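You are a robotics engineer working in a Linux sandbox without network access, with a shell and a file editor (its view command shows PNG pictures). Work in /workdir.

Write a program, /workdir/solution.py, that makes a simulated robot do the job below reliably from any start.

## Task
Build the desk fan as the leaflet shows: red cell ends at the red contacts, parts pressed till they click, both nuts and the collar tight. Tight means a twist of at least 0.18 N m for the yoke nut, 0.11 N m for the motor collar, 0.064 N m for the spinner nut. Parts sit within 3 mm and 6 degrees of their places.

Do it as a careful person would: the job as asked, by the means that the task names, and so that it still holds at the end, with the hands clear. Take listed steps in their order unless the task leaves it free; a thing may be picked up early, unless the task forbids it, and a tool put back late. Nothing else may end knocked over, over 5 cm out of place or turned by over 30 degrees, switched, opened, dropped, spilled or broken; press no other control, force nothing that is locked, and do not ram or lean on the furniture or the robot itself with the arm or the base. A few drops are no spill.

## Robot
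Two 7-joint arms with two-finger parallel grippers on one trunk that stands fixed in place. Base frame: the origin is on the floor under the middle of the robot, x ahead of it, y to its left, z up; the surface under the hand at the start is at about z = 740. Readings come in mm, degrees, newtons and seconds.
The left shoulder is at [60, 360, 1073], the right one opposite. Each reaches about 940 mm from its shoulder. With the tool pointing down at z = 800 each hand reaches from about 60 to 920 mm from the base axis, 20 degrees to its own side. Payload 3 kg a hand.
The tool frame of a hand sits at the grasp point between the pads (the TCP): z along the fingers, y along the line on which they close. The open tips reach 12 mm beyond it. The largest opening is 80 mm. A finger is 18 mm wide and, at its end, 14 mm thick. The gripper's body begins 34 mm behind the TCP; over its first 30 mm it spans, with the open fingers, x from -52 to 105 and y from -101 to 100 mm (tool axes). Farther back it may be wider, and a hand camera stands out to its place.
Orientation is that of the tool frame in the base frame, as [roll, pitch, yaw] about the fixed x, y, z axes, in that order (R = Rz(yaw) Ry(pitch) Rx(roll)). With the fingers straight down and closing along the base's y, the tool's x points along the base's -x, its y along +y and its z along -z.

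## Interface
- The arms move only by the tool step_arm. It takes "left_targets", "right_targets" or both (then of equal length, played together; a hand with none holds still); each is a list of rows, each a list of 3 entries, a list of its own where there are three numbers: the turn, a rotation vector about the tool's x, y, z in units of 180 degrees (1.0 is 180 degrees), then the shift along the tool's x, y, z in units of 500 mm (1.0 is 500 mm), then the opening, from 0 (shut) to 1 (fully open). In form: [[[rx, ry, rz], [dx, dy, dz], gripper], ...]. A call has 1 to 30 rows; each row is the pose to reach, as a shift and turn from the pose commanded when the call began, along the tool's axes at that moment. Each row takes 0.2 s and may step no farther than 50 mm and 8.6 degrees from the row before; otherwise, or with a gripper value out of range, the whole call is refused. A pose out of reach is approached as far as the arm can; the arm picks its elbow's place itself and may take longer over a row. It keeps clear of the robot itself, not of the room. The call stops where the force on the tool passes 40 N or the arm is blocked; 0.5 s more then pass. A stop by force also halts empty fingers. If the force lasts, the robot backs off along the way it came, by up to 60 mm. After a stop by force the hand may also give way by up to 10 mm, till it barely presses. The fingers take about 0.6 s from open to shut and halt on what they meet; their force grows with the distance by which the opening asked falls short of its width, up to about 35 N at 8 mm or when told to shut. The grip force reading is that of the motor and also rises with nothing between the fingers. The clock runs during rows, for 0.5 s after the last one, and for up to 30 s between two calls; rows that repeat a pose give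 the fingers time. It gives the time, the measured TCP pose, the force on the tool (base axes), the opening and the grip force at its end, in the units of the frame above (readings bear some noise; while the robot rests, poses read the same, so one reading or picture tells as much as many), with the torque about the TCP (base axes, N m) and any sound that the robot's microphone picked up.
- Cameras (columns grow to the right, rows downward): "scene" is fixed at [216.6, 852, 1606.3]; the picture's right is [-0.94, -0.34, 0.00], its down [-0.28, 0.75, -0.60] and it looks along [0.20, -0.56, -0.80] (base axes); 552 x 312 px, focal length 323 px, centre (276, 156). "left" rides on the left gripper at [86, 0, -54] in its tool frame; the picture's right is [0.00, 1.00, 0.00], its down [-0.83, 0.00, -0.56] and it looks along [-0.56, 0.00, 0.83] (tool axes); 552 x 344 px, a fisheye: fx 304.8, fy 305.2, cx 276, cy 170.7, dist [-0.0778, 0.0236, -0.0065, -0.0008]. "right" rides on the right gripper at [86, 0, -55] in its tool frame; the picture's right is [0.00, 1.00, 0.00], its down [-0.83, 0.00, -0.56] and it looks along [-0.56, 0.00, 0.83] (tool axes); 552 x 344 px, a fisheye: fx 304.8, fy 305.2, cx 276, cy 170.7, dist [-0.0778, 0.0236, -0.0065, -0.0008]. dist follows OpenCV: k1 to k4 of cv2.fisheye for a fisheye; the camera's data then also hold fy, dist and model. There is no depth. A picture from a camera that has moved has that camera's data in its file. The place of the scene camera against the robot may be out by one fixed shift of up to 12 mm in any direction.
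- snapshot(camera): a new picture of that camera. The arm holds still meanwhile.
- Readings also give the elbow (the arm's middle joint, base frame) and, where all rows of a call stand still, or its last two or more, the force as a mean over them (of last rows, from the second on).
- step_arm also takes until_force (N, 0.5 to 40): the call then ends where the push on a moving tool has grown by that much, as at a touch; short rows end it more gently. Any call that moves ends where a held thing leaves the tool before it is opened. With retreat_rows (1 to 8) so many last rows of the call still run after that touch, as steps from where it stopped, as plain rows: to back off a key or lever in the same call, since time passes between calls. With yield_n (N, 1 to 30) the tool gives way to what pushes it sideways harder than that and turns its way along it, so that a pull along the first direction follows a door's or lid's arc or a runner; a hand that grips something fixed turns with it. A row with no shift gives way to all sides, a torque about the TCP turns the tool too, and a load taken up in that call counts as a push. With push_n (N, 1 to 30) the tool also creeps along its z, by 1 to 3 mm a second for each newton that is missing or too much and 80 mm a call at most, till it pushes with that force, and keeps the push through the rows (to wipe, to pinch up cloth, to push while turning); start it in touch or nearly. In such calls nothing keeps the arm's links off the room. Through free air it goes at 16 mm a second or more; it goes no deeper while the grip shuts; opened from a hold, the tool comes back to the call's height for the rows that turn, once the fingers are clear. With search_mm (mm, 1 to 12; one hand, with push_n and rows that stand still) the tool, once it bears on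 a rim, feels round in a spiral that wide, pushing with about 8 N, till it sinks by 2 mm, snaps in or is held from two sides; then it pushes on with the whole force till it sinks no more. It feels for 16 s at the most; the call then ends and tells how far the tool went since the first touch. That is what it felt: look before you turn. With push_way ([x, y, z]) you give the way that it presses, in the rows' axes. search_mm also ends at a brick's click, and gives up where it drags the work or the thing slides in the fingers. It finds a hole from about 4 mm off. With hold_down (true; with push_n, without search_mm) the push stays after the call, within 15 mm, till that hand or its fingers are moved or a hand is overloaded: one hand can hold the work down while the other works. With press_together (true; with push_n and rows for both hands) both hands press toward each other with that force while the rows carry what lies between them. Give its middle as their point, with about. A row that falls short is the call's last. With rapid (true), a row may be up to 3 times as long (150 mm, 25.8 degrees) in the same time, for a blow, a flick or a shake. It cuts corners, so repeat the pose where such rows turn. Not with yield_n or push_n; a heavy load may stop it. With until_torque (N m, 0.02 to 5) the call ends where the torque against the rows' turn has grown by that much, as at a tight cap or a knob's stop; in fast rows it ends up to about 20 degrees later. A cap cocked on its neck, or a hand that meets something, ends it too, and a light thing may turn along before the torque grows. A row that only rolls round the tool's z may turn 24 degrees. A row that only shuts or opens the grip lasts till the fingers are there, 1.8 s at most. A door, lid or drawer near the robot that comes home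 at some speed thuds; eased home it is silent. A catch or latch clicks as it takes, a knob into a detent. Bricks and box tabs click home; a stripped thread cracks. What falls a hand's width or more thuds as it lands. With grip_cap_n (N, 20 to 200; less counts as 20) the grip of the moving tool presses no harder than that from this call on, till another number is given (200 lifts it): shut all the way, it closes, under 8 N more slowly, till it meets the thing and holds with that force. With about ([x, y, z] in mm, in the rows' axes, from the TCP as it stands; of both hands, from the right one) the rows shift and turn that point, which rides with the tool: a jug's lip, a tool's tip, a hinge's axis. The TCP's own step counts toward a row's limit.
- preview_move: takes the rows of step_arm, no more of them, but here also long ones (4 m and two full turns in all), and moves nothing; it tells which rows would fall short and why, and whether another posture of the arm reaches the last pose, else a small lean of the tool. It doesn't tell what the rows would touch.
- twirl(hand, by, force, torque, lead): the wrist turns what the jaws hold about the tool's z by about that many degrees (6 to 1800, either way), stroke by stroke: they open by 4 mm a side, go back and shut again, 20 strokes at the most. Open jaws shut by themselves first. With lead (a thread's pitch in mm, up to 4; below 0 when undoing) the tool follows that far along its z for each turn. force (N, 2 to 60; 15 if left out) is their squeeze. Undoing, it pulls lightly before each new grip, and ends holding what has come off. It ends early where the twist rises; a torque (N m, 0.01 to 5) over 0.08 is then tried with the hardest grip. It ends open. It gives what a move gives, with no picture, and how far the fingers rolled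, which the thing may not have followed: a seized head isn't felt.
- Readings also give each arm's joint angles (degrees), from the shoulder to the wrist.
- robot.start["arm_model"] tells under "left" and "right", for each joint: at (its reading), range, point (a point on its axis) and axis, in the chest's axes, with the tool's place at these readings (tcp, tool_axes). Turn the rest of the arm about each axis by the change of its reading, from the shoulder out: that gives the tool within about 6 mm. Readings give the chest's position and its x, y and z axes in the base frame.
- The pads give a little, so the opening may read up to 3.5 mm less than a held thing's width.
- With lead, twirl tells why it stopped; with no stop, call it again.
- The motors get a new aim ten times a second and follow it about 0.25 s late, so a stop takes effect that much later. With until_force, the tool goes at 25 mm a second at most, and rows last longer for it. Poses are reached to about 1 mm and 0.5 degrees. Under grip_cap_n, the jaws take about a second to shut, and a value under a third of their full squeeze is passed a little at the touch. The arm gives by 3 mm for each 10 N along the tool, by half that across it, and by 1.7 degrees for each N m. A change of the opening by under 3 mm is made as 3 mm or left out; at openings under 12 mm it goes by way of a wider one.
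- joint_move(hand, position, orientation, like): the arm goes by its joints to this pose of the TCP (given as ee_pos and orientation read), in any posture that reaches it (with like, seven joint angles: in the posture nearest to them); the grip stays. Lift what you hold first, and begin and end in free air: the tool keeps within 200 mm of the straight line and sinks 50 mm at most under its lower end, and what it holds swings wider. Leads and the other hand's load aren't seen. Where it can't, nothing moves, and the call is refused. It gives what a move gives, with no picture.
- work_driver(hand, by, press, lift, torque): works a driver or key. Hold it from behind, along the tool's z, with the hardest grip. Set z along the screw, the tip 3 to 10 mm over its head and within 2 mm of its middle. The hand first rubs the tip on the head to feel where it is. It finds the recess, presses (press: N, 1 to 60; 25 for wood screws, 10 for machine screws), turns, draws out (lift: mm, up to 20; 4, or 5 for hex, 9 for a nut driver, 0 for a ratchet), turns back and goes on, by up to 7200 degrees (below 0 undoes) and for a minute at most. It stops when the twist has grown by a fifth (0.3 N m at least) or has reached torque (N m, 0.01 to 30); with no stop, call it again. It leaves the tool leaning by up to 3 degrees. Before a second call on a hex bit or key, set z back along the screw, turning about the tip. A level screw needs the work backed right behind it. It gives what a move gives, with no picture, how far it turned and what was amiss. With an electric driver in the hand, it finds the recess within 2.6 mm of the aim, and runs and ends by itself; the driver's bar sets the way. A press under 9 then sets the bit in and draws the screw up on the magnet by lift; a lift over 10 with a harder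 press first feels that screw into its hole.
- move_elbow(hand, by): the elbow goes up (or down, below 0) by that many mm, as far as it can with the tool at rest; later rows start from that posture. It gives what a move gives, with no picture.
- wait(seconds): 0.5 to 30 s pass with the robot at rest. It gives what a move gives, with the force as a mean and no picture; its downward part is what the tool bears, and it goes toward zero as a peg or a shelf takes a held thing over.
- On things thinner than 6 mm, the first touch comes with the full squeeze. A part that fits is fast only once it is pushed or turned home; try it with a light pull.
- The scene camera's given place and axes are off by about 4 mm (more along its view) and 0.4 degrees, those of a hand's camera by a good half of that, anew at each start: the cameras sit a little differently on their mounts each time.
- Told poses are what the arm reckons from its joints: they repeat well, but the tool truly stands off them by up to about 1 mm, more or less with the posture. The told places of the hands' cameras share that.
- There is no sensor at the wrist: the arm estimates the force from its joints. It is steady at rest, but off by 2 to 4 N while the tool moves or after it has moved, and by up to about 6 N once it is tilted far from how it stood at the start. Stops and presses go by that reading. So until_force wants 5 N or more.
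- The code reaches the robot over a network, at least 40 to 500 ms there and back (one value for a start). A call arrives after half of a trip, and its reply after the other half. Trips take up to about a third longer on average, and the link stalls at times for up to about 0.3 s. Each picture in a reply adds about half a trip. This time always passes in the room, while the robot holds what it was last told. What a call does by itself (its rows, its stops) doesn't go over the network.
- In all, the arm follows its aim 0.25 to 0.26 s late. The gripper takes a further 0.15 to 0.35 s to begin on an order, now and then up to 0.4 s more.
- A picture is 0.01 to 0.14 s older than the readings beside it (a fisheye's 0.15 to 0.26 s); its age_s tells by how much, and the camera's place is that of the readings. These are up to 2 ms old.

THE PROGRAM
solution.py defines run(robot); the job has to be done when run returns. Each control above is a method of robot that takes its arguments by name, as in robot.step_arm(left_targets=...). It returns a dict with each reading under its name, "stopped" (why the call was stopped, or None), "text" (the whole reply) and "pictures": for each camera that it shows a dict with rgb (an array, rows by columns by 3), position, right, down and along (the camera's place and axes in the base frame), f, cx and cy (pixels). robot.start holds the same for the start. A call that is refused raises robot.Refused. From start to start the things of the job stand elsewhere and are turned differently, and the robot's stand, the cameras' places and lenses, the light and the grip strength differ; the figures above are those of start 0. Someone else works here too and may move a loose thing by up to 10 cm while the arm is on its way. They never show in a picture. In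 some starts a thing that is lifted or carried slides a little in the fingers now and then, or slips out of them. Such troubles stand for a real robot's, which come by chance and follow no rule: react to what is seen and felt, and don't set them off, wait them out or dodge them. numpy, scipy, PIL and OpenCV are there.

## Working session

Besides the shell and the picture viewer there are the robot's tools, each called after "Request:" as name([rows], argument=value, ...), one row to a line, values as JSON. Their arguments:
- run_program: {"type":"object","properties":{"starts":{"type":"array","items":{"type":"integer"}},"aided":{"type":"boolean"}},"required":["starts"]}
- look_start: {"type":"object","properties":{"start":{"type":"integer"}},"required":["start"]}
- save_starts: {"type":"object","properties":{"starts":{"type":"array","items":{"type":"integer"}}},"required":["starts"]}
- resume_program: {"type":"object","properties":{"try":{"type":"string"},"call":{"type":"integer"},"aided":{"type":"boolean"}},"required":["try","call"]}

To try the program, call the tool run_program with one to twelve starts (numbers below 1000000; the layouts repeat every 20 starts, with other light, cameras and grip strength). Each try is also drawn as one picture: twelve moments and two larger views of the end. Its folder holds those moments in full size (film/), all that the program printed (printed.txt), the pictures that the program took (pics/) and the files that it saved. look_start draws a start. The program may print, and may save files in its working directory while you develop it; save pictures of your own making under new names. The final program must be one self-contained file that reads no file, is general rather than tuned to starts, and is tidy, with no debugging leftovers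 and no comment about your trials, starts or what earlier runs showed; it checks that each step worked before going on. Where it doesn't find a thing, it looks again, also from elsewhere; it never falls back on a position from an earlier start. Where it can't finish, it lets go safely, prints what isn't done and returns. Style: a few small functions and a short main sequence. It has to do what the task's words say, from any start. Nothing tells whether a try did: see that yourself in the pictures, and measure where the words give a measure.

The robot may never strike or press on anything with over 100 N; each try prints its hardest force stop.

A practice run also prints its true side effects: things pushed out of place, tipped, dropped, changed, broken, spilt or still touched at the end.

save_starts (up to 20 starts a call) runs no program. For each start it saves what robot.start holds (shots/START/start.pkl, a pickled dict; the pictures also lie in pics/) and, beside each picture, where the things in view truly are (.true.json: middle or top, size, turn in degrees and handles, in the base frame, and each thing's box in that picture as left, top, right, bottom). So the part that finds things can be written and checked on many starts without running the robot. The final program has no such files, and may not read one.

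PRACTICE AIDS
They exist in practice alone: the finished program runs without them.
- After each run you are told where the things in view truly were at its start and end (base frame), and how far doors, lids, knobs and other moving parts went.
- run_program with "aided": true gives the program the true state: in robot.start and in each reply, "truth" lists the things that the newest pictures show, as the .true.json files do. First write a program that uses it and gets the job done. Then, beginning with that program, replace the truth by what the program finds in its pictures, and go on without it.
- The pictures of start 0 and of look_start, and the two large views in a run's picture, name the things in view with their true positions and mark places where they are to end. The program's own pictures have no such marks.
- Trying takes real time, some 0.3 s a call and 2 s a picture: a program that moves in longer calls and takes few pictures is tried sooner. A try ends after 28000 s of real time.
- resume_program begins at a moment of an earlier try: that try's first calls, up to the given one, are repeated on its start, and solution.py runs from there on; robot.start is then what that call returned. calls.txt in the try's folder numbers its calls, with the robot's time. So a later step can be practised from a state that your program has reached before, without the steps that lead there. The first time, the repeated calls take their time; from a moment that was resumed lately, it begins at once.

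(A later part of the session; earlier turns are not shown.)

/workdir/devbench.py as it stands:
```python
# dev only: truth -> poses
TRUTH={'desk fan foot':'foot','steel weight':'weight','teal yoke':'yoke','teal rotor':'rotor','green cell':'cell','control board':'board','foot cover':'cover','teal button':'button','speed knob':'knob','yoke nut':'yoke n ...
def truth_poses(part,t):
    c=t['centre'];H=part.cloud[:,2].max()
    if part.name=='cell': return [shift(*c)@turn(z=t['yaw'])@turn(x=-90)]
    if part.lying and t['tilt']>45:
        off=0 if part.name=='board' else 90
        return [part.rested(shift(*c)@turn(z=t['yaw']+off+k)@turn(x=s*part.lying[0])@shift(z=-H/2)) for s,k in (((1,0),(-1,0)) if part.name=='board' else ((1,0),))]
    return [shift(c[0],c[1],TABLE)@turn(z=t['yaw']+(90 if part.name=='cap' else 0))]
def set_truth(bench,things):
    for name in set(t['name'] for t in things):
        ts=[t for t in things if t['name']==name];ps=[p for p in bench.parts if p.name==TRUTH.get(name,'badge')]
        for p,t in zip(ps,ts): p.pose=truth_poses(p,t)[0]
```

```bash
cd /workdir; ls; wc -l src/*; cat mk.sh lg.sh
```

```text
__pycache__
ba.py
cal1.py
cal2.py
data
det0.py
det1.py
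dev.py
devbench.py
devdata.py
devrun.py
env.sh
full.py
lg.sh
lib0.py
m1.py
m2.py
m3.py
me_left3.pkl
mk.sh
old
parts3.pkl
pics
rt1.py
runs
shots
show.py
solution.py
src
start0
t1.py
t2.py
t3.py
t4.py
t5.py
t6.py
t6lib.py
t7.py
t8.py
tools.py
tplan.py
v
  111 src/a_geom.py
   96 src/b_kin.py
  101 src/c_hand.py
  277 src/d_see.py
  129 src/e_parts.py
  110 src/ea_find.py
  174 src/f_bench.py
  327 src/g_work.py
   18 src/z_main.py
 1343 total
#!/bin/bash
# mk.sh main.py [state.pkl]
export LC_ALL=C; cd /workdir; cat src/[a-y]*_*.py devbench.py devrun.py $1 > solution.py
if [ -n "$2" ]; then echo "STATE='$(base64 -w0 $2)'" >> solution.py; else echo "STATE=None" >> solution.py; fi
python3 -m py_compile solution.py
#!/bin/bash
# lg.sh run_start [grep pattern]
sed 's/ moved / /; s/share //; s/\[ */[/g; s/  */ /g; s/np.float64//g; s/-0\. /0 /g; s/-0\.\]/0]/g; s/ T \[[^]]*\]//; s/step_arm //; s/(left hand)//' runs/$(printf %03d $((10#${1%_*})))_start${1#*_}/log.txt | cut -c1-${W:-220} | grep -E "${2:-.}"
```

```bash
cd /workdir; cat src/a_geom.py src/b_kin.py src/c_hand.py
```

```text
from collections import namedtuple
from contextlib import suppress
from functools import cached_property
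from itertools import islice

import numpy as np
import cv2
from scipy import ndimage
from scipy.optimize import linear_sum_assignment
from scipy.spatial import cKDTree
from scipy.spatial.transform import Rotation

TABLE = 740.4
HIGH = 1050.0
UP = np.array([0.0, 0.0, 1.0])


class Trouble(Exception):
    """A step did not work as it should."""


def check(condition, trouble):
    if not condition:
        raise Trouble(trouble)


# ---------------------------------------------------------------- poses (4 x 4, mm and degrees)

def shift(x=0.0, y=0.0, z=0.0):
    pose = np.eye(4)
    pose[:3, 3] = x, y, z
    return pose


def turn(x=0.0, y=0.0, z=0.0):
    """The turn about the given rotation vector."""
    pose = np.eye(4)
    pose[:3, :3] = cv2.Rodrigues(np.radians([float(x), float(y), float(z)]))[0]
    return pose


def inv(pose):
    back = np.eye(4)
    back[:3, :3] = pose[:3, :3].T
    back[:3, 3] = -pose[:3, :3].T @ pose[:3, 3]
    return back


def apply(pose, points):
    return np.asarray(points, float) @ pose[:3, :3].T + pose[:3, 3]


def rotvec(pose):
    return Rotation.from_matrix(pose[:3, :3]).as_rotvec(degrees=True)


def heading(pose):
    return np.degrees(np.arctan2(pose[1, 0], pose[0, 0]))


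def lean(pose):
    """How far the z axis of a pose is from upright."""
    return np.degrees(np.arccos(np.clip(pose[2, 2], -1, 1)))


def wrap(angle, period=360.0):
    return (angle + period / 2) % period - period / 2


def raised(pose, by):
    return shift(z=by) @ pose


def at_height(pose, z):
    return raised(pose, z - pose[2, 3])


def apart(a, b):
    return float(np.linalg.norm(a[:3, 3] - b[:3, 3]))


def angle_between(a, b):
    return float(np.linalg.norm(rotvec(inv(a) @ b)))


DOWN = np.diag([-1.0, 1.0, -1.0, 1.0])


def swing_and_twist(tool):
    """Splits a tool pose into its tilt from straight down and its yaw."""
    axis = np.cross(-UP, tool[:3, 2])
    size = np.linalg.norm(axis)
    swing = axis / max(size, 1e-9) * np.degrees(np.arctan2(size, -tool[2, 2]))
    return swing, heading(turn(*-swing) @ tool @ DOWN)


def upright(tool):
    return shift(*tool[:3, 3]) @ turn(z=swing_and_twist(tool)[1]) @ DOWN


def rolls(tool, angle):
    """Poses that roll a tool about its own axis."""
    count = int(np.ceil(abs(angle) / 23.5))
    return [tool @ turn(z=angle * (k + 1) / count) for k in range(count)]


def between(start, goal, step=45.0):
    """Poses on the straight way to the goal."""
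    change = rotvec(inv(start) @ goal)
    count = int(np.ceil(max(apart(start, goal) / step, np.linalg.norm(change) / 8) - 1e-6))
    return [shift(*(goal[:3, 3] - start[:3, 3]) * s) @ start @ turn(*change * s) for s in np.linspace(0, 1, count + 1)[1:]]

# ---------------------------------------------------------------- the arms

class Chain:
    """The joints of one arm, to know beforehand what it can reach."""

    def __init__(self, model, chest):
        self.at, self.range = np.array(model["at"]), np.array(model["range"])
        self.points = np.array(model["point"]) + chest
        self.axes = np.array(model["axis"]) / np.linalg.norm(model["axis"], axis=1, keepdims=True)
        self.cross = np.array([np.cross(np.eye(3), axis) for axis in self.axes])
        self.tool = shift(*(np.array(model["tcp"]) + chest))
        self.tool[:3, :3] = Rotation.from_matrix(np.array(model["tool_axes"]).T).as_matrix()
        self.shoulder = self.points[0]
        self.sense = np.sign(self.axes[0, 2])

    def forward(self, joints):
        """The tool's pose, and a point on each joint's axis with that axis."""
        angles = np.radians(joints - self.at)[:, None, None]
        turns = np.eye(3) + np.sin(angles) * self.cross + (1 - np.cos(angles)) * self.cross @ self.cross
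        pose, points, axes = np.eye(4), np.empty((7, 3)), np.empty((7, 3))
        for k, (rotation, point) in enumerate(zip(turns, self.points)):
            points[k], axes[k] = pose[:3, :3] @ point + pose[:3, 3], pose[:3, :3] @ self.axes[k]
            pose[:3, :3] = pose[:3, :3] @ rotation
            pose[:3, 3] = points[k] - pose[:3, :3] @ point
        return pose @ self.tool, points, axes

    def solve(self, goal, joints, rounds=25):
        """The posture near the given one that reaches the goal well inside the joints' limits, or None."""
        for _ in range(rounds):
            pose, points, axes = self.forward(joints)
            miss = np.r_[(goal[:3, 3] - pose[:3, 3]) / 300, cv2.Rodrigues(goal[:3, :3] @ pose[:3, :3].T)[0].ravel()]
            if np.abs(miss).max() < 3e-3:
                return joints
            jacobian = np.vstack([np.cross(axes, pose[:3, 3] - points).T / 300, axes.T])
            change = jacobian.T @ np.linalg.solve(jacobian @ jacobian.T + 1e-3 * np.eye(6), miss)
            joints = joints + np.degrees(change) * min(1, 0.5 / np.abs(change).max())
            joints = np.clip(joints, self.range[:, 0] + 2, self.range[:, 1] - 2)
        return None

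    def track(self, poses, joints):
        for pose in poses:
            joints = None if joints is None else self.solve(pose, joints, 8)
        return joints

    def bearing(self, pose):
        offset = pose[:2, 3] - self.shoulder[:2]
        return np.degrees(np.arctan2(offset[1], offset[0]))

    def arc(self, start, goal, long_way):
        """Tool poses that lead round the shoulder to the goal, the wrist rolling the short or the long way."""
        def polar(pose):
            local = turn(z=-self.bearing(pose)) @ shift(*-self.shoulder) @ pose
            swing, yaw = swing_and_twist(local)
            return np.r_[self.bearing(pose), local[:3, 3], swing, yaw]

        def pose_at(p):
            return shift(*self.shoulder) @ turn(z=p[0]) @ shift(*p[1:4]) @ turn(*p[4:7]) @ turn(z=p[7]) @ DOWN

        first, change = polar(start), polar(goal) - polar(start)
        change[7] = wrap(change[7]) - long_way * np.copysign(360.0, wrap(change[7]))
        samples = [pose_at(first + s * change) for s in np.linspace(0, 1, 9)]
        count = int(8 * max(max(apart(a, b) / 46, angle_between(a, b) / 8.2) for a, b in zip(samples, samples[1:]))) + 1
        return [pose_at(first + change * (k + 1) / count) for k in range(count)]

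    def route(self, joints, start, goal, height):
        """Poses that lead up to a height, round to the goal and down, if the arm can follow them."""
        first, last = at_height(start, height), at_height(goal, height)
        for rise, over in ((first, last), (upright(first), upright(last))):
            for long_way in (False, True):
                across = between(first, rise) + self.arc(rise, over, long_way) + between(over, last)
                legs = between(start, first), across, between(last, goal)
                if self.track(sum(legs, []), joints) is not None:
                    return legs
        return None

    def posture(self, goal):
        """The elbow-up posture for a tool pose, or None."""
        bearing = self.bearing(goal)
        roll = wrap(self.sense * (bearing - swing_and_twist(goal)[1]) - self.range[6].mean()) + self.range[6].mean()
        far = np.clip((np.linalg.norm(goal[:2, 3] - self.shoulder[:2]) - 400) / 400, -0.5, 1)
        return self.solve(goal, np.array([self.sense * bearing, 10 + 45 * far, 0, 145 - 85 * far, 0, 30 + 40 * far, roll]))

    def slack(self, joints):
        """How many degrees a posture keeps from the nearest limit, a stretched elbow being one."""
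        if joints is None:
            return -1.0
        return min((joints - self.range[:, 0]).min(), (self.range[:, 1] - joints).min(), (joints[3] - 40) / 2)

    def strain(self, tool):
        """How awkward a tool pose is: the wrist rolled far or nearly straight, or the elbow swung aside."""
        joints = self.posture(tool)
        if joints is None:
            return np.inf
        return abs(joints[6] - self.range[6].mean()) / 10 + 2 * max(0, 18 - joints[5]) + abs(joints[2]) / 3



GIVE = 0.38


class Hand:
    """One arm with its gripper and camera. All goals are tool poses in the base frame."""

    def __init__(self, robot, side):
        self.robot, self.side = robot, side
        self.chain = Chain(robot.start["arm_model"][side], np.array(robot.start["chest position"]))
        self.mount_error, self.clicks = np.eye(4), 0
        self.held = self.hold = self.held_width = self.way_back = None
        self.read(robot.start)
        self.aim = self.pose
        self.opening = 80.0 if self.width > 78 else 0.0

    def listen(self, reply):
        self.clicks += (reply.get("heard") or "").count("snap")
        return reply

    def read(self, reply):
        value = lambda name: np.array(reply[f"{self.side}_{name}"], float)
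        self.pose = shift(*value("ee_pos"))
        self.pose[:3, :3] = Rotation.from_euler("xyz", value("orientation"), degrees=True).as_matrix()
        self.joints, self.width = value("joint angles"), float(value("gripper_width"))
        self.force, self.torque = value("ft_force"), value("torque")
        return self.listen(reply)

    def is_at(self, goal):
        return apart(self.pose, goal) < 4 and angle_between(self.pose, goal) < 2.5

    def check_hold(self):
        if self.held and self.opening == 0 and self.width < 0.6 * self.held_width:
            part, self.held = self.held, None
            part.pose = part.rested(self.pose @ self.hold)
            raise Trouble(f"the {part.name} slipped out of the fingers")

    def play(self, poses, opening=None, **options):
        """Runs through the poses, one a row, and tells whether it came to their end."""
        openings = np.broadcast_to(self.opening if opening is None else np.clip(opening, 0, 80), len(poses))
        for first in range(0, len(poses), 30):
            batch = list(zip(poses, openings))[first:first + 30]
            rows = [[(rotvec(step) / 180).tolist(), (step[:3, 3] / 500).tolist(), float(width) / 80]
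                    for pose, width in batch for step in [inv(self.aim) @ pose]]
            stopped = self.read(self.robot.step_arm(**{f"{self.side}_targets": rows}, **options))["stopped"]
            last, self.opening = batch[-1]
            self.aim = self.pose if stopped or "search_mm" in options else shift(*last[:3, 3]) @ turn(*rotvec(last))
            if "push_n" in options and not stopped:
                self.aim = at_height(self.aim, self.pose[2, 3] - GIVE * max(self.force[2], 0))
            self.check_hold()
            if stopped:
                return False
        return True

    def go(self, goal, rest=0, **options):
        return self.play((between(self.aim, goal) or [goal]) + [goal] * rest, **options)

    def rise(self, by, **options):
        return self.go(raised(self.aim, by), **options)

    def grip(self, opening):
        self.play([self.aim], opening)

    def push(self, force, rows=5, **options):
        """Pushes straight down for a while."""
        self.play([self.aim] * rows, push_n=force, push_way=(-self.aim[2, :3]).tolist(), **options)

    def eased(self):
        """The aim at which the hand stays where it is without pushing."""
        return at_height(self.aim, self.pose[2, 3])

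    def lower(self, goal, force=9):
        """Goes to the goal or as far as a touch lets it. A touch that is only felt once doesn't count."""
        for _ in range(4):
            before = self.pose
            if self.go(goal, until_force=force):
                return True
            if apart(before, self.pose) < 0.8:
                break
        return False

    def approach(self, goal):
        """Comes down on the goal gently, and on the last bit makes up for what the arm lags behind its aim."""
        return self.lower(raised(goal, 7)) and self.lower(goal @ inv(self.pose) @ self.aim)

    def swing(self, goal):
        """Goes by the joints, high over the table, into the elbow-up posture above the goal."""
        over = at_height(goal, max(HIGH, goal[2, 3]))
        joints = self.chain.posture(over)
        check(joints is not None, "a pose is out of reach")
        self.aim = self.pose
        self.rise(max(0, HIGH - self.aim[2, 3]))
        angles = Rotation.from_matrix(over[:3, :3]).as_euler("xyz", degrees=True)
        reply = self.read(self.robot.joint_move(hand=self.side, position=over[:3, 3].tolist(), orientation=angles.tolist(), like=joints.tolist()))
        self.aim = self.pose if reply["stopped"] else over
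        self.check_hold()

    def look(self):
        picture = self.listen(self.robot.snapshot(camera=self.side))["pictures"][self.side]
        return View(dict(picture, tool=self.pose, width=self.width), self.mount_error)
```

```bash
cd /workdir; cat src/d_see.py src/e_parts.py
```

```text
# ---------------------------------------------------------------- pictures and shapes

MAT, TEAL, GREEN, BLUE, RED, YELLOW, ORANGE, CREAM, GREY, BLACK = (1 << k for k in range(10))
STEEL, NOT_MAT = CREAM | GREY | BLACK, 2 * BLACK - 1 - MAT


def name_paints(rgb):
    """The paint of each pixel, judged against the green mat."""
    red, green, blue = np.moveaxis(rgb + 1, -1, 0)
    greenish = (green > 1.25 * red) & (green > blue)
    mat = np.median(rgb[greenish], axis=0) + 1 if greenish.sum() > 2000 else np.array([50.0, 85.0, 78.0])
    greener, bluer = (green - red) / (mat[1] - mat[0]), (blue - green + mat[1] - mat[2]) / (mat[1] - mat[0])
    like = ((np.abs(greener - 1) < 0.4) & (np.abs(bluer) < 0.3)).astype(np.float32)
    greener *= (cv2.blur(like, (91, 91)) + 0.05) / (cv2.blur(like * greener, (91, 91)) + 0.05)
    warmth, hue = 1 - blue / red, (green - blue) / np.maximum(red - blue, 1)
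    rules = {BLUE: (bluer > 0.5) & (blue > 1.3 * red), GREEN: (greener > 0.9) & (bluer < -0.55), TEAL: greener > 1.33, MAT: greener > 0.42,
             RED: (red > 1.25 * green) & (hue < 0.27), ORANGE: (warmth > 0.3) & (hue < 0.54), YELLOW: (warmth > 0.3) | (warmth > 0.15) & (hue > 0.9),
             CREAM: green > 1.55 * mat[1], BLACK: green < 0.65 * mat[1]}
    return np.select(list(rules.values()), list(rules), GREY)


class View:
    """A picture of a hand's fisheye camera."""

    def __init__(self, picture, mount_error):
        self.rgb = picture["rgb"].astype(np.float32)
        self.smooth = cv2.GaussianBlur(self.rgb, (0, 0), 0.7)
        self.told = shift(*picture["position"])
        self.told[:3, :3] = Rotation.from_matrix(np.array([picture[k] for k in ("right", "down", "along")]).T).as_matrix()
        self.pose = self.told @ mount_error
        self.focal, self.centre = np.array([picture["f"], picture["fy"]]), np.array([picture["cx"], picture["cy"]]) - 0.5
        self.dist = picture["dist"]
        self.tool, self.width = picture["tool"], picture["width"]

    @property
    def eye(self):
        return self.pose[:3, 3]

    def project(self, points):
        local = (points - self.eye) @ self.pose[:3, :3]
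        off_axis = np.hypot(local[..., 0], local[..., 1]) + 1e-9
        angle = np.minimum(np.arctan2(off_axis, local[..., 2]), 1.3)
        bent = angle * np.polyval([*self.dist[::-1], 1], angle ** 2)
        return self.centre + self.focal * local[..., :2] * (bent / off_axis)[..., None]

    def sees(self, points, margin=4):
        """Which points lie in the picture and not behind the fingers."""
        u, v = np.moveaxis(self.project(points), -1, 0)
        inside = (np.abs(u - 275.5) < 276 - margin) & (np.abs(v - 171.5) < 172 - margin) & (np.hypot(u - 276, v - 171) < 305)
        local, eye = apply(inv(self.tool), points), apply(inv(self.tool), self.eye)
        for solid in fingers(self.width) if np.any(inside & (v > 200)) else ():
            inside &= ~solid.hides(local, eye)
        return inside

    @cached_property
    def paint_map(self):
        return name_paints(self.smooth)

    def paints(self, points):
        u, v = np.rint(self.project(points)).astype(int).T
        return self.paint_map[v.clip(0, 343), u.clip(0, 551)]

    def colours(self, pixels):
        flat = pixels.reshape(-1, 2).astype(np.float32)
        grid = np.pad(flat, ((0, -len(flat) % 1000), (0, 0))).reshape(-1, 1000, 2)
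        found = cv2.remap(self.smooth, grid, None, cv2.INTER_LINEAR, borderMode=cv2.BORDER_REPLICATE)
        return found.reshape(-1, 3)[:len(flat)].reshape(*pixels.shape[:-1], 3)


def spaced(low, high, step):
    return np.linspace(low, high, int(np.ceil((high - low) / step)) + 1)


def slab(start, way, low, high):
    """Where along rays a coordinate enters and leaves an interval."""
    way = np.where(np.abs(way) < 1e-9, 1e-9, way)
    a, b = (low - start) / way, (high - start) / way
    return np.minimum(a, b), np.maximum(a, b)


class Round:
    """A cylinder or tube along z. Its edges to look for: t(op), b(ottom), s(ides), i(nner top)."""

    def __init__(self, radius, bottom, top, edges="tbs", bore=0.0, at=(0.0, 0.0)):
        self.radius, self.bottom, self.top, self.edges, self.bore = radius, bottom, top, edges, bore
        self.at = np.array([*at, 0.0])

    def outline(self, eye):
        lines = []
        for mark, radius, z in (("t", self.radius, self.top), ("b", self.radius, self.bottom), ("i", self.bore, self.top)):
            if mark in self.edges:
                a = np.linspace(0, 2 * np.pi, int(np.clip(radius * 4, 12, 140)), endpoint=False)
                ring = np.c_[np.cos(a), np.sin(a), 0 * a]
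                lines.append((self.at + radius * ring + z * UP, np.cross(UP, ring)))
        if "s" in self.edges:
            x, y, _ = eye - self.at
            z = np.linspace(self.bottom, self.top, int((self.top - self.bottom) / 1.5) + 3)[1:-1, None]
            for side in (-1, 1) if np.hypot(x, y) > self.radius else ():
                a = np.arctan2(y, x) + side * np.arccos(self.radius / np.hypot(x, y))
                lines.append((self.at + self.radius * np.array([np.cos(a), np.sin(a), 0]) + z * UP, UP + 0 * z))
        return lines

    def hides(self, points, eye):
        start, way = points - self.at, eye - points

        def within(radius):
            a, b = (way[..., :2] ** 2).sum(-1) + 1e-9, (start[..., :2] * way[..., :2]).sum(-1)
            half = np.sqrt(np.maximum(b * b - a * ((start[..., :2] ** 2).sum(-1) - radius ** 2), 0))
            return (-b - half) / a, (-b + half) / a

        (enter, leave), (near, far) = slab(start[..., 2], way[..., 2], self.bottom + 0.1, self.top - 0.1), within(self.radius - 0.1)
        enter, leave = np.maximum(np.maximum(enter, near), 0), np.minimum(np.minimum(leave, far), 1)
        near, far = within(self.bore + 0.1 if self.bore else 0)
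        return (enter < leave) & ~((near <= enter) & (leave <= far))

    def distance(self, points):
        out = np.linalg.norm((points - self.at)[:, :2], axis=1)
        radial = np.maximum(out - self.radius, self.bore - out if self.bore else -np.inf)
        return np.maximum(radial, np.maximum(self.bottom - points[:, 2], points[:, 2] - self.top))

    def surface(self, step):
        rings = [(r, z) for r in spaced(self.bore, self.radius, step) for z in spaced(self.bottom, self.top, step)
                 if r in (self.bore, self.radius) or z in (self.bottom, self.top)]
        return self.at + [(r * np.cos(a), r * np.sin(a), z) for r, z in rings for a in spaced(0, 2 * np.pi, step / max(r, 1.5 * step))]


class Block:
    """A box. Its edges to look for: those along x, y and z; with t, those of the top alone."""

    def __init__(self, x, y, z, edges="xyz"):
        self.low, self.high = np.sort([x, y, z]).T.astype(float)
        self.edges = edges

    def outline(self, eye):
        lines = []
        for axis in (k for k in range(3) if "xyz"[k] in self.edges):
            count = int(np.clip((self.high - self.low)[axis] / 1.5, 1, 30)) + 2
            for corner in range(4):
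                points = np.tile(np.where(np.roll([0, corner & 1, corner >> 1], axis), self.high, self.low), (count - 2, 1))
                points[:, axis] = np.linspace(self.low[axis], self.high[axis], count)[1:-1]
                if "t" not in self.edges or axis == 2 or points[0, 2] == self.high[2]:
                    lines.append((points, np.eye(3)[axis] + 0 * points))
        return lines

    def hides(self, points, eye):
        enter, leave = slab(points, eye - points, self.low + 0.1, self.high - 0.1)
        return np.maximum(enter.max(-1), 0) < np.minimum(leave.min(-1), 1)

    def distance(self, points):
        return np.maximum(self.low - points, points - self.high).max(1)

    def surface(self, step):
        grid = np.stack(np.meshgrid(*(spaced(a, b, step) for a, b in zip(self.low, self.high))), -1).reshape(-1, 3)
        return grid[self.distance(grid) > -1e-6]


def fingers(width):
    """What the fingers hide from the camera, in the tool frame."""
    inner = width / 2
    return [Block(x, side * np.array(y), z) for side in (-1, 1) for x, y, z in (
        ((-10, 10), (inner - 0.5, inner + 16), (-12, 13)), ((-12, 12), (inner + 3, inner + 30), (-40, -9)))]


def finger_edges(width):
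    """The clear edges on the camera's side of the fingers, in the tool frame."""
    lines = ((8.1, -3.5), (8.1, 7.0)), ((12.95, -3.5), (12.95, 7.0)), ((9.3, 8.65), (11.8, 8.65))
    points, tangents = [], []
    for side in (-1, 1):
        for line in lines:
            a, b = (np.array([10.85, side * (width / 2 + y), z]) for y, z in line)
            points.append(np.linspace(a, b, 16))
            tangents.append(np.tile((b - a) / np.linalg.norm(b - a), (16, 1)))
    return np.vstack(points), np.vstack(tangents)


def shown(view, points, items):
    """Which points a view shows in spite of some shapes, given with their poses."""
    seen = view.sees(points)
    for shape, pose in items:
        local, eye = apply(inv(pose), points), apply(inv(pose), view.eye)
        for solid in shape:
            seen &= ~solid.hides(local, eye)
    return seen


def visible_edges(shape, pose, view, others=()):
    """Points on a shape's edges that the view shows, and their directions, in the shape's frame."""
    eye = apply(inv(pose), view.eye)
    points, tangents = (np.vstack(column) for column in zip(*[line for solid in shape for line in solid.outline(eye)]))
    seen = shown(view, apply(pose, points), [(shape, pose), *others])
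    return points[seen], tangents[seen]


def painted(paint, *solids):
    """Gives solids their paint, and some points at which to look for it."""
    for solid in solids:
        points = solid.surface(np.ptp(solid.surface(8), axis=0).max() / 13)
        solid.paint, solid.marks = paint, points[np.random.default_rng(0).permutation(len(points))[:150]]
    return list(solids)


def paint_share(items, views, others=()):
    """How far the solids in view show their paints."""
    solids = [(solid, pose) for shape, pose in items for solid in shape]
    points = np.vstack([apply(pose, solid.marks) for solid, pose in solids])
    owner = np.repeat(np.arange(len(solids)), [len(solid.marks) for solid, _ in solids])
    wanted, right, count = np.array([solid.paint for solid, _ in solids])[owner], 0, 0
    for view in views:
        seen = shown(view, points, [*items, *others])
        count += np.bincount(owner, seen)
        right += np.bincount(owner, seen & (view.paints(points) & wanted > 0))
    return np.sum(right / (count + 3)) / (np.sum(count / (count + 3)) + 1e-9)


def across(view, points, tangents):
    """The pixels of edge points, and the unit steps along and across their edges."""
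    pixels = view.project(points)
    along = view.project(points + 0.1 * tangents) - pixels
    along /= np.linalg.norm(along, axis=-1, keepdims=True) + 1e-9
    return pixels, along, along[..., ::-1] * [1, -1]


def find_edges(view, points, tangents, reach):
    """For each edge point, how many pixels aside the picture has an edge, and how clear that one is."""
    pixels, along, normal = across(view, points, tangents)
    steps = np.arange(-reach - 1.5, reach + 1.6, 0.5)
    profile = sum(view.colours((pixels + k * along)[:, None] + steps[:, None] * normal[:, None]) for k in (-1, 0, 1)) / 3
    slope = np.linalg.norm(profile[:, 4:] - profile[:, :-4], axis=2) / 2
    peaks = np.where((slope[:, 1:-1] >= slope[:, :-2]) & (slope[:, 1:-1] > slope[:, 2:]), slope[:, 1:-1], 0)
    best = np.argmax(np.sqrt(peaks) * np.exp(-0.5 * (steps[3:-3] / reach) ** 2), axis=1)
    left, top, right = (slope[np.arange(len(best)), best + k] for k in range(3))
    offset = steps[best + 3] + 0.25 * (left - right) / np.minimum(left - 2 * top + right, -1e-6)
    clear = np.clip((peaks.max(1) > 0) * (top - 1.5) / 8, 0, 1)
    return np.clip(offset, -reach - 1, reach + 1), clear, normal


def edge_equations(view, pose, points, tangents, reach, pivot):
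    """A row for each edge point: its pixels' change with the pivot's six motions and the camera's six,
    then the change that the picture asks for, then its weight."""
    points = apply(pose, points)
    offset, clear, normal = find_edges(view, points, tangents @ pose[:3, :3].T, reach)
    pull = np.stack([((view.project(points + e) - view.project(points - e)) * normal).sum(1) for e in np.eye(3) / 2], 1)
    moved, seen_from = (np.c_[pull @ frame[:3, :3], np.radians(np.cross(points - frame[:3, 3], pull)) @ frame[:3, :3]]
                        for frame in (pivot, view.pose))
    return np.c_[moved, -seen_from, offset, clear]


def fit(items, views, freedom, others=(), pivot=None, reaches=(6, 4, 3, 2, 2), mount_freedom=0.0):
    """Moves shapes, given with their poses, as one body onto the edges in the views.

    freedom: how far it may be off along and about the pivot's axes. With mount_freedom, the camera's place
    on the hand is found as well. Returns the motion and the share of the edges that are there."""
    pivot = shift(*items[0][1][:3, 3]) if pivot is None else pivot
    spread = np.maximum(np.r_[freedom, np.broadcast_to(mount_freedom, 6)], 1e-3)
    motion, total, share = np.eye(4), np.zeros(12), 0.0
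    edges = [(view, pose, *visible_edges(shape, pose, view, [*items[:k], *items[k + 1:], *others]))
             for view in views for k, (shape, pose) in enumerate(items)]
    for reach in reaches:
        table = [edge_equations(view, motion @ pose, points, tangents, reach, motion @ pivot)
                 for view, pose, points, tangents in edges if len(points)]
        for view in views if np.any(mount_freedom) else ():
            table.append(edge_equations(view, view.tool, *finger_edges(view.width), reach, pivot) * (np.arange(14) >= 6))
        if not table:
            break
        table = np.vstack(table)
        rows, offsets, weights, step = table[:, :12], table[:, 12], table[:, 13], np.zeros(12)
        for scale in (reach, reach / 2, reach / 4, reach / 4):
            trust = weights / (1 + ((offsets - rows @ step) / scale) ** 2) ** 2
            step = np.linalg.solve(rows.T @ (rows * trust[:, None]) + np.diag(spread ** -2.0),
                                   rows.T @ (trust * offsets) - total / spread ** 2)
        total += step
        share = np.mean((np.abs(offsets - rows @ step) < 1.0) * np.minimum(1, 3 * weights))
        motion = motion @ pivot @ shift(*step[:3]) @ turn(*step[3:6]) @ inv(pivot)
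        for view in views if np.any(mount_freedom) else ():
            view.pose = view.pose @ shift(*step[6:9]) @ turn(*step[9:])
    return motion, share


# ---------------------------------------------------------------- the parts (mm, z = 0 where they stand)

ANY_YAW, ALONG_Y, ALONG_X = tuple(range(0, 360, 15)), (0, 180), (90, 270)
SIDES, TILTS = (-1, 1), (0, 15, -15, 30, -30, 45)


Thread = namedtuple("Thread", "twist length turns push")


class Part:
    """A part, and what the leaflet says about it.

    onto, seat: the part that takes it, and its pose in that part's frame. entry: how far above its seat it
    begins to engage. grips: point, width and tool yaws. spins: the turns about z that make no difference.
    clicks: it is pressed home. short: the fingers leave it so far above its seat, and their tips press it.
    lying: its tilt when it lies on its side, and where to grip it then. beds: the heights of a rod's axis."""

    def __init__(self, name, shape, onto=None, seat=np.eye(4), entry=0.0, grips=(), spins=ANY_YAW,
                 clicks=False, short=0.0, thread=None, lying=None, beds=(), grain=3.5):
        self.name, self.shape, self.onto, self.seat, self.entry = name, shape, onto, seat, entry
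        self.grips, self.spins, self.clicks, self.short, self.thread = grips, spins, clicks, short, thread
        self.lying, self.beds = lying, beds
        self.cloud = np.vstack([solid.surface(grain) for solid in shape])
        self.pose, self.riders = None, []

    @property
    def item(self):
        return self.shape, self.pose

    @property
    def home(self):
        return self.onto.pose @ self.seat

    def items(self, pose):
        """Its shape at a pose, with the shapes of all that is mounted on it."""
        return [(self.shape, pose)] + [(rider.shape, pose @ inv(self.pose) @ rider.pose) for rider in self.riders]

    def move_to(self, pose):
        for rider in self.riders:
            rider.pose = pose @ inv(self.pose) @ rider.pose
        self.pose = pose

    def lies(self, pose):
        return self.lying is not None and lean(pose) > 45

    def rests(self):
        """The ways in which it may rest on the table, in small steps of yaw."""
        if self.beds:
            return [shift(z=TABLE + bed) @ turn(z=yaw) @ turn(x=-90) for bed in self.beds for yaw in ANY_YAW]
        step = 6 if self.cloud[:, 0].max() > 60 else 15
        rests = [turn(z=yaw) for yaw in range(0, 360 // len(self.spins), step)][:1 if self.spins == ANY_YAW else None]
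        if self.lying:
            rests += [turn(z=yaw) @ turn(x=s * self.lying[0]) for yaw in ANY_YAW for s in SIDES[len(self.spins) > 1:]]
        return [self.rested(rest) for rest in rests]

    def rested(self, pose):
        """The same pose, but just touching the table."""
        return raised(pose, TABLE - apply(pose, self.cloud)[:, 2].min())


def make_parts():
    """The foot, then the other parts in the leaflet's order."""
    def contacts(y):
        return (Block((29 * s, 41.1 * s), (y - 0.7, y + 0.7), (4.2, 18.7)) for s in SIDES)

    foot = Part("foot", painted(CREAM, Round(68.1, 3.9, 10.8, "tb", 62.4), Round(65, 10.8, 13.8, "i", 62.4), Round(64, 0, 4.2, ""))
                + painted(STEEL, Round(8.85, 4.2, 37), Round(3.9, 37, 58, "s"), *contacts(-30.3))
                + painted(RED | ORANGE, *contacts(38.2)), spins=(0,))
    board = Part("board", painted(GREY | CREAM, Block((13.1, 24.9), (-5.9, 5.9), (1.6, 11.7)), Round(2.4, 11.7, 26.5, "ts", at=(19, 0)))
                 + painted(GREY | BLACK, Block((-24.9, -13.1), (-5.9, 5.9), (1.6, 11.7)), Round(1.2, 11.7, 27.2, "s", at=(-19, 0)))
                 + painted(BLUE, Block((-27, 27), (-7.9, 7.9), (0, 1.6))),
                 foot, shift(0, -44.2, 9.4), 6, [((0, 0, 18.5), 50, ALONG_X)], (0,), clicks=True, lying=(101, 13))
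    cells = [Part("cell", painted(GREEN, Round(9.2, -32.4, 21.5)) + painted(RED, Round(9.2, 21.5, 32.4)),
                  foot, shift(35 * s, 4, 13.4) @ turn(x=-90), 7, [((0, -13, 0), 65, ALONG_Y)], (0,), clicks=True, short=6, beds=(13.5, 9.2)) for s in SIDES]
    weight = Part("weight", painted(STEEL, Round(18.4, 0, 19.8, "tbsi", 9.7)), foot, shift(z=5.2), 53, [((0, 0, 24), 36.8, ANY_YAW)])
    cover = Part("cover", painted(CREAM, Round(68.2, 0, 15.3, "tb"), Block((-13.3, 13.3), (-13.3, 13.3), (15.3, 28.4)))
                 + painted(STEEL | MAT, Round(9.8, 15.3, 28.41, "t"))
                 + painted(BLACK | GREY | MAT, *(Round(4.1, 14, 15.51, "t", at=(19.1 * s, -44.3)) for s in SIDES)),
                 foot, shift(z=12.2), 32, [((0, 0, 30), 26.6, ALONG_X + ALONG_Y)], (0,), clicks=True)
    button = Part("button", painted(TEAL, Round(6.5, 0, 10, "ts")), board, shift(-19, 0, 21.7), 8, [((0, 0, 14), 13, ANY_YAW)], clicks=True)
    knob = Part("knob", painted(YELLOW, Round(10.4, 0, 12.5, "ts")), board, shift(19, 0, 21.3), 8, [((0, 0, 15), 21, ANY_YAW)], clicks=True)
    yoke = Part("yoke", painted(TEAL, *(solid for s in SIDES for solid in (
        Block((-21.2, 21.2), (14.2 * s, 21.2 * s), (0, 11.2)), Block((14.2 * s, 21.2 * s), (-14.2, 14.2), (0, 11.2), "y"),
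        Block((21.2 * s, 78 * s), (-12.2, 12.2), (0, 11.2), "x"), Block((78 * s, 86 * s), (-12.1, 12.1), (0, 73.5)),
        *(Block((78 * s, 86 * s), (5.45 * t, 12.1 * t), (73.5, 96.5)) for t in SIDES)))),
        cover, shift(z=17), 14, [((82 * s, 0, 68), 24.2, ALONG_Y) for s in SIDES], (0, 180))
    nut = Part("yoke nut", painted(STEEL, Round(19.7, 0, 17.8, "tb")), foot, shift(z=41.6), 17,
               [((0, 0, 22), 40, ANY_YAW)], thread=Thread(0.18, 7.6, 6.2, 14))
    drum = Part("drum", painted(CREAM | GREY, Round(70.1, 14.8, 69, "tbi", 67.7), Round(20.6, 0, 21.5, "ti", 16.65), Round(62, 0, 10, ""),
                                *(Block((70.1 * s, 86.3 * s), (-5.2, 5.2), (38.8, 49.2)) for s in SIDES)),
                yoke, shift(z=36), 24, [((0, 69 * s, 62), 2.5, ALONG_Y) for s in SIDES], (0, 180))
    caps = [Part("cap", painted(STEEL, Block((-15.4, 15.4), (-7.2, 7.2), (0, 14)), Block((-14.9, 14.9), (-6.7, 6.7), (14, 22.3))),
                 yoke, shift(82 * s, 0, 85.5) @ turn(z=90), 14, [((0, 0, 18), 31, ALONG_X)], (0, 180), clicks=True, lying=(90, 16)) for s in SIDES]
    motor = Part("motor", painted(STEEL, Round(16, 0, 28), Round(16.01, 9.3, 21.3, "tb"), Round(2.4, 34, 65, "s"))
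                 + painted(YELLOW | ORANGE, Round(7, 28, 34, "ts")), drum, shift(z=3.5), 19, [((0, 0, 34), 32, ANY_YAW)], clicks=True, lying=(90, 18))
    collar = Part("collar", painted(STEEL, Round(25.1, 0, 21, "tbi", 9.2)), drum, shift(z=14), 9,
                  [((0, 0, 26.5), 51, ANY_YAW)], thread=Thread(0.11, 4.6, 3.1, 11))
    rotor = Part("rotor", painted(TEAL, Round(16.65, 0, 24, "ti", 3.1)) + painted(TEAL | MAT, Round(60, 2, 15, "", 16.65)),
                 motor, shift(z=34), 31, [((0, 0, 29), 33.3, ANY_YAW)])
    spinner = Part("spinner nut", painted(ORANGE, Round(11.3, 0, 12, "ts")), motor, shift(z=58), 8,
                   [((0, 0, 16.5), 23, ANY_YAW)], thread=Thread(0.064, 5.5, 6.2, 8))
    guard = Part("guard", painted(CREAM, Round(70.1, 4, 7.4, "t", 63.8), Round(66, 0, 8.7, "i", 63.8), Round(20.95, 8, 20.7, "ti", 13.6))
                 + painted(STEEL | MAT, Round(63.8, 0, 7.4, "")), drum, shift(z=65), 6, [((0, 0, 27), 41.6, ANY_YAW)], clicks=True)
    badge = Part("badge", painted(YELLOW, Round(12.7, 0, 9.5, "ts"), Round(11, 9.5, 12, "t")),
                 guard, shift(z=17), 6, [((0, 0, 17.5), 25, ANY_YAW)], clicks=True, short=2.5)
    return [foot, board, *cells, weight, cover, button, knob, yoke, nut, drum, *caps, motor, collar, rotor, spinner, guard, badge]


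def make_fixtures():
    """The leaflet's stand and the cells' tray."""
    return [Part("leaflet", painted(STEEL, Block((0, 1), (-210, 210), (0, 297)), Block((1, 110), (-208, 208), (70, 250), "")), grain=12),
            Part("tray", painted(STEEL, Block((-42, 42), (-24, 24), (0, 9), "")))]


CAMERA, GAZE = np.array([86.0, 0.0, -54.5]), np.array([-0.563, 0.0, 0.827])
HAND_BODY = [Block((-20, 20), (-102, 102), (-100, -34.5), ""), Block((-46, 46), (-46, 46), (-170, -100), ""),
             Block((-55, -27), (-20, 20), (-100, -43.5), ""), Block((20, 100), (-20, 20), (-102, -66), ""),
             Block((72, 99), (-20, 20), (-66, -47), ""), Block((72, 109), (-20, 20), (-85, -56), "")]


def finger_shape(opening):
    inner = opening / 2
    return [Block((-x, x), (s * inner, s * (inner + y)), z, "") for s in SIDES for x, y, z in (
        (9, 14.5, (2, 12)), (10, 19, (-10, 2)), (11, 27, (-35, -10)))]


WIDE_HAND = HAND_BODY + [Block((-9, 9), (-60, 60), (-35, 12), "")]
```

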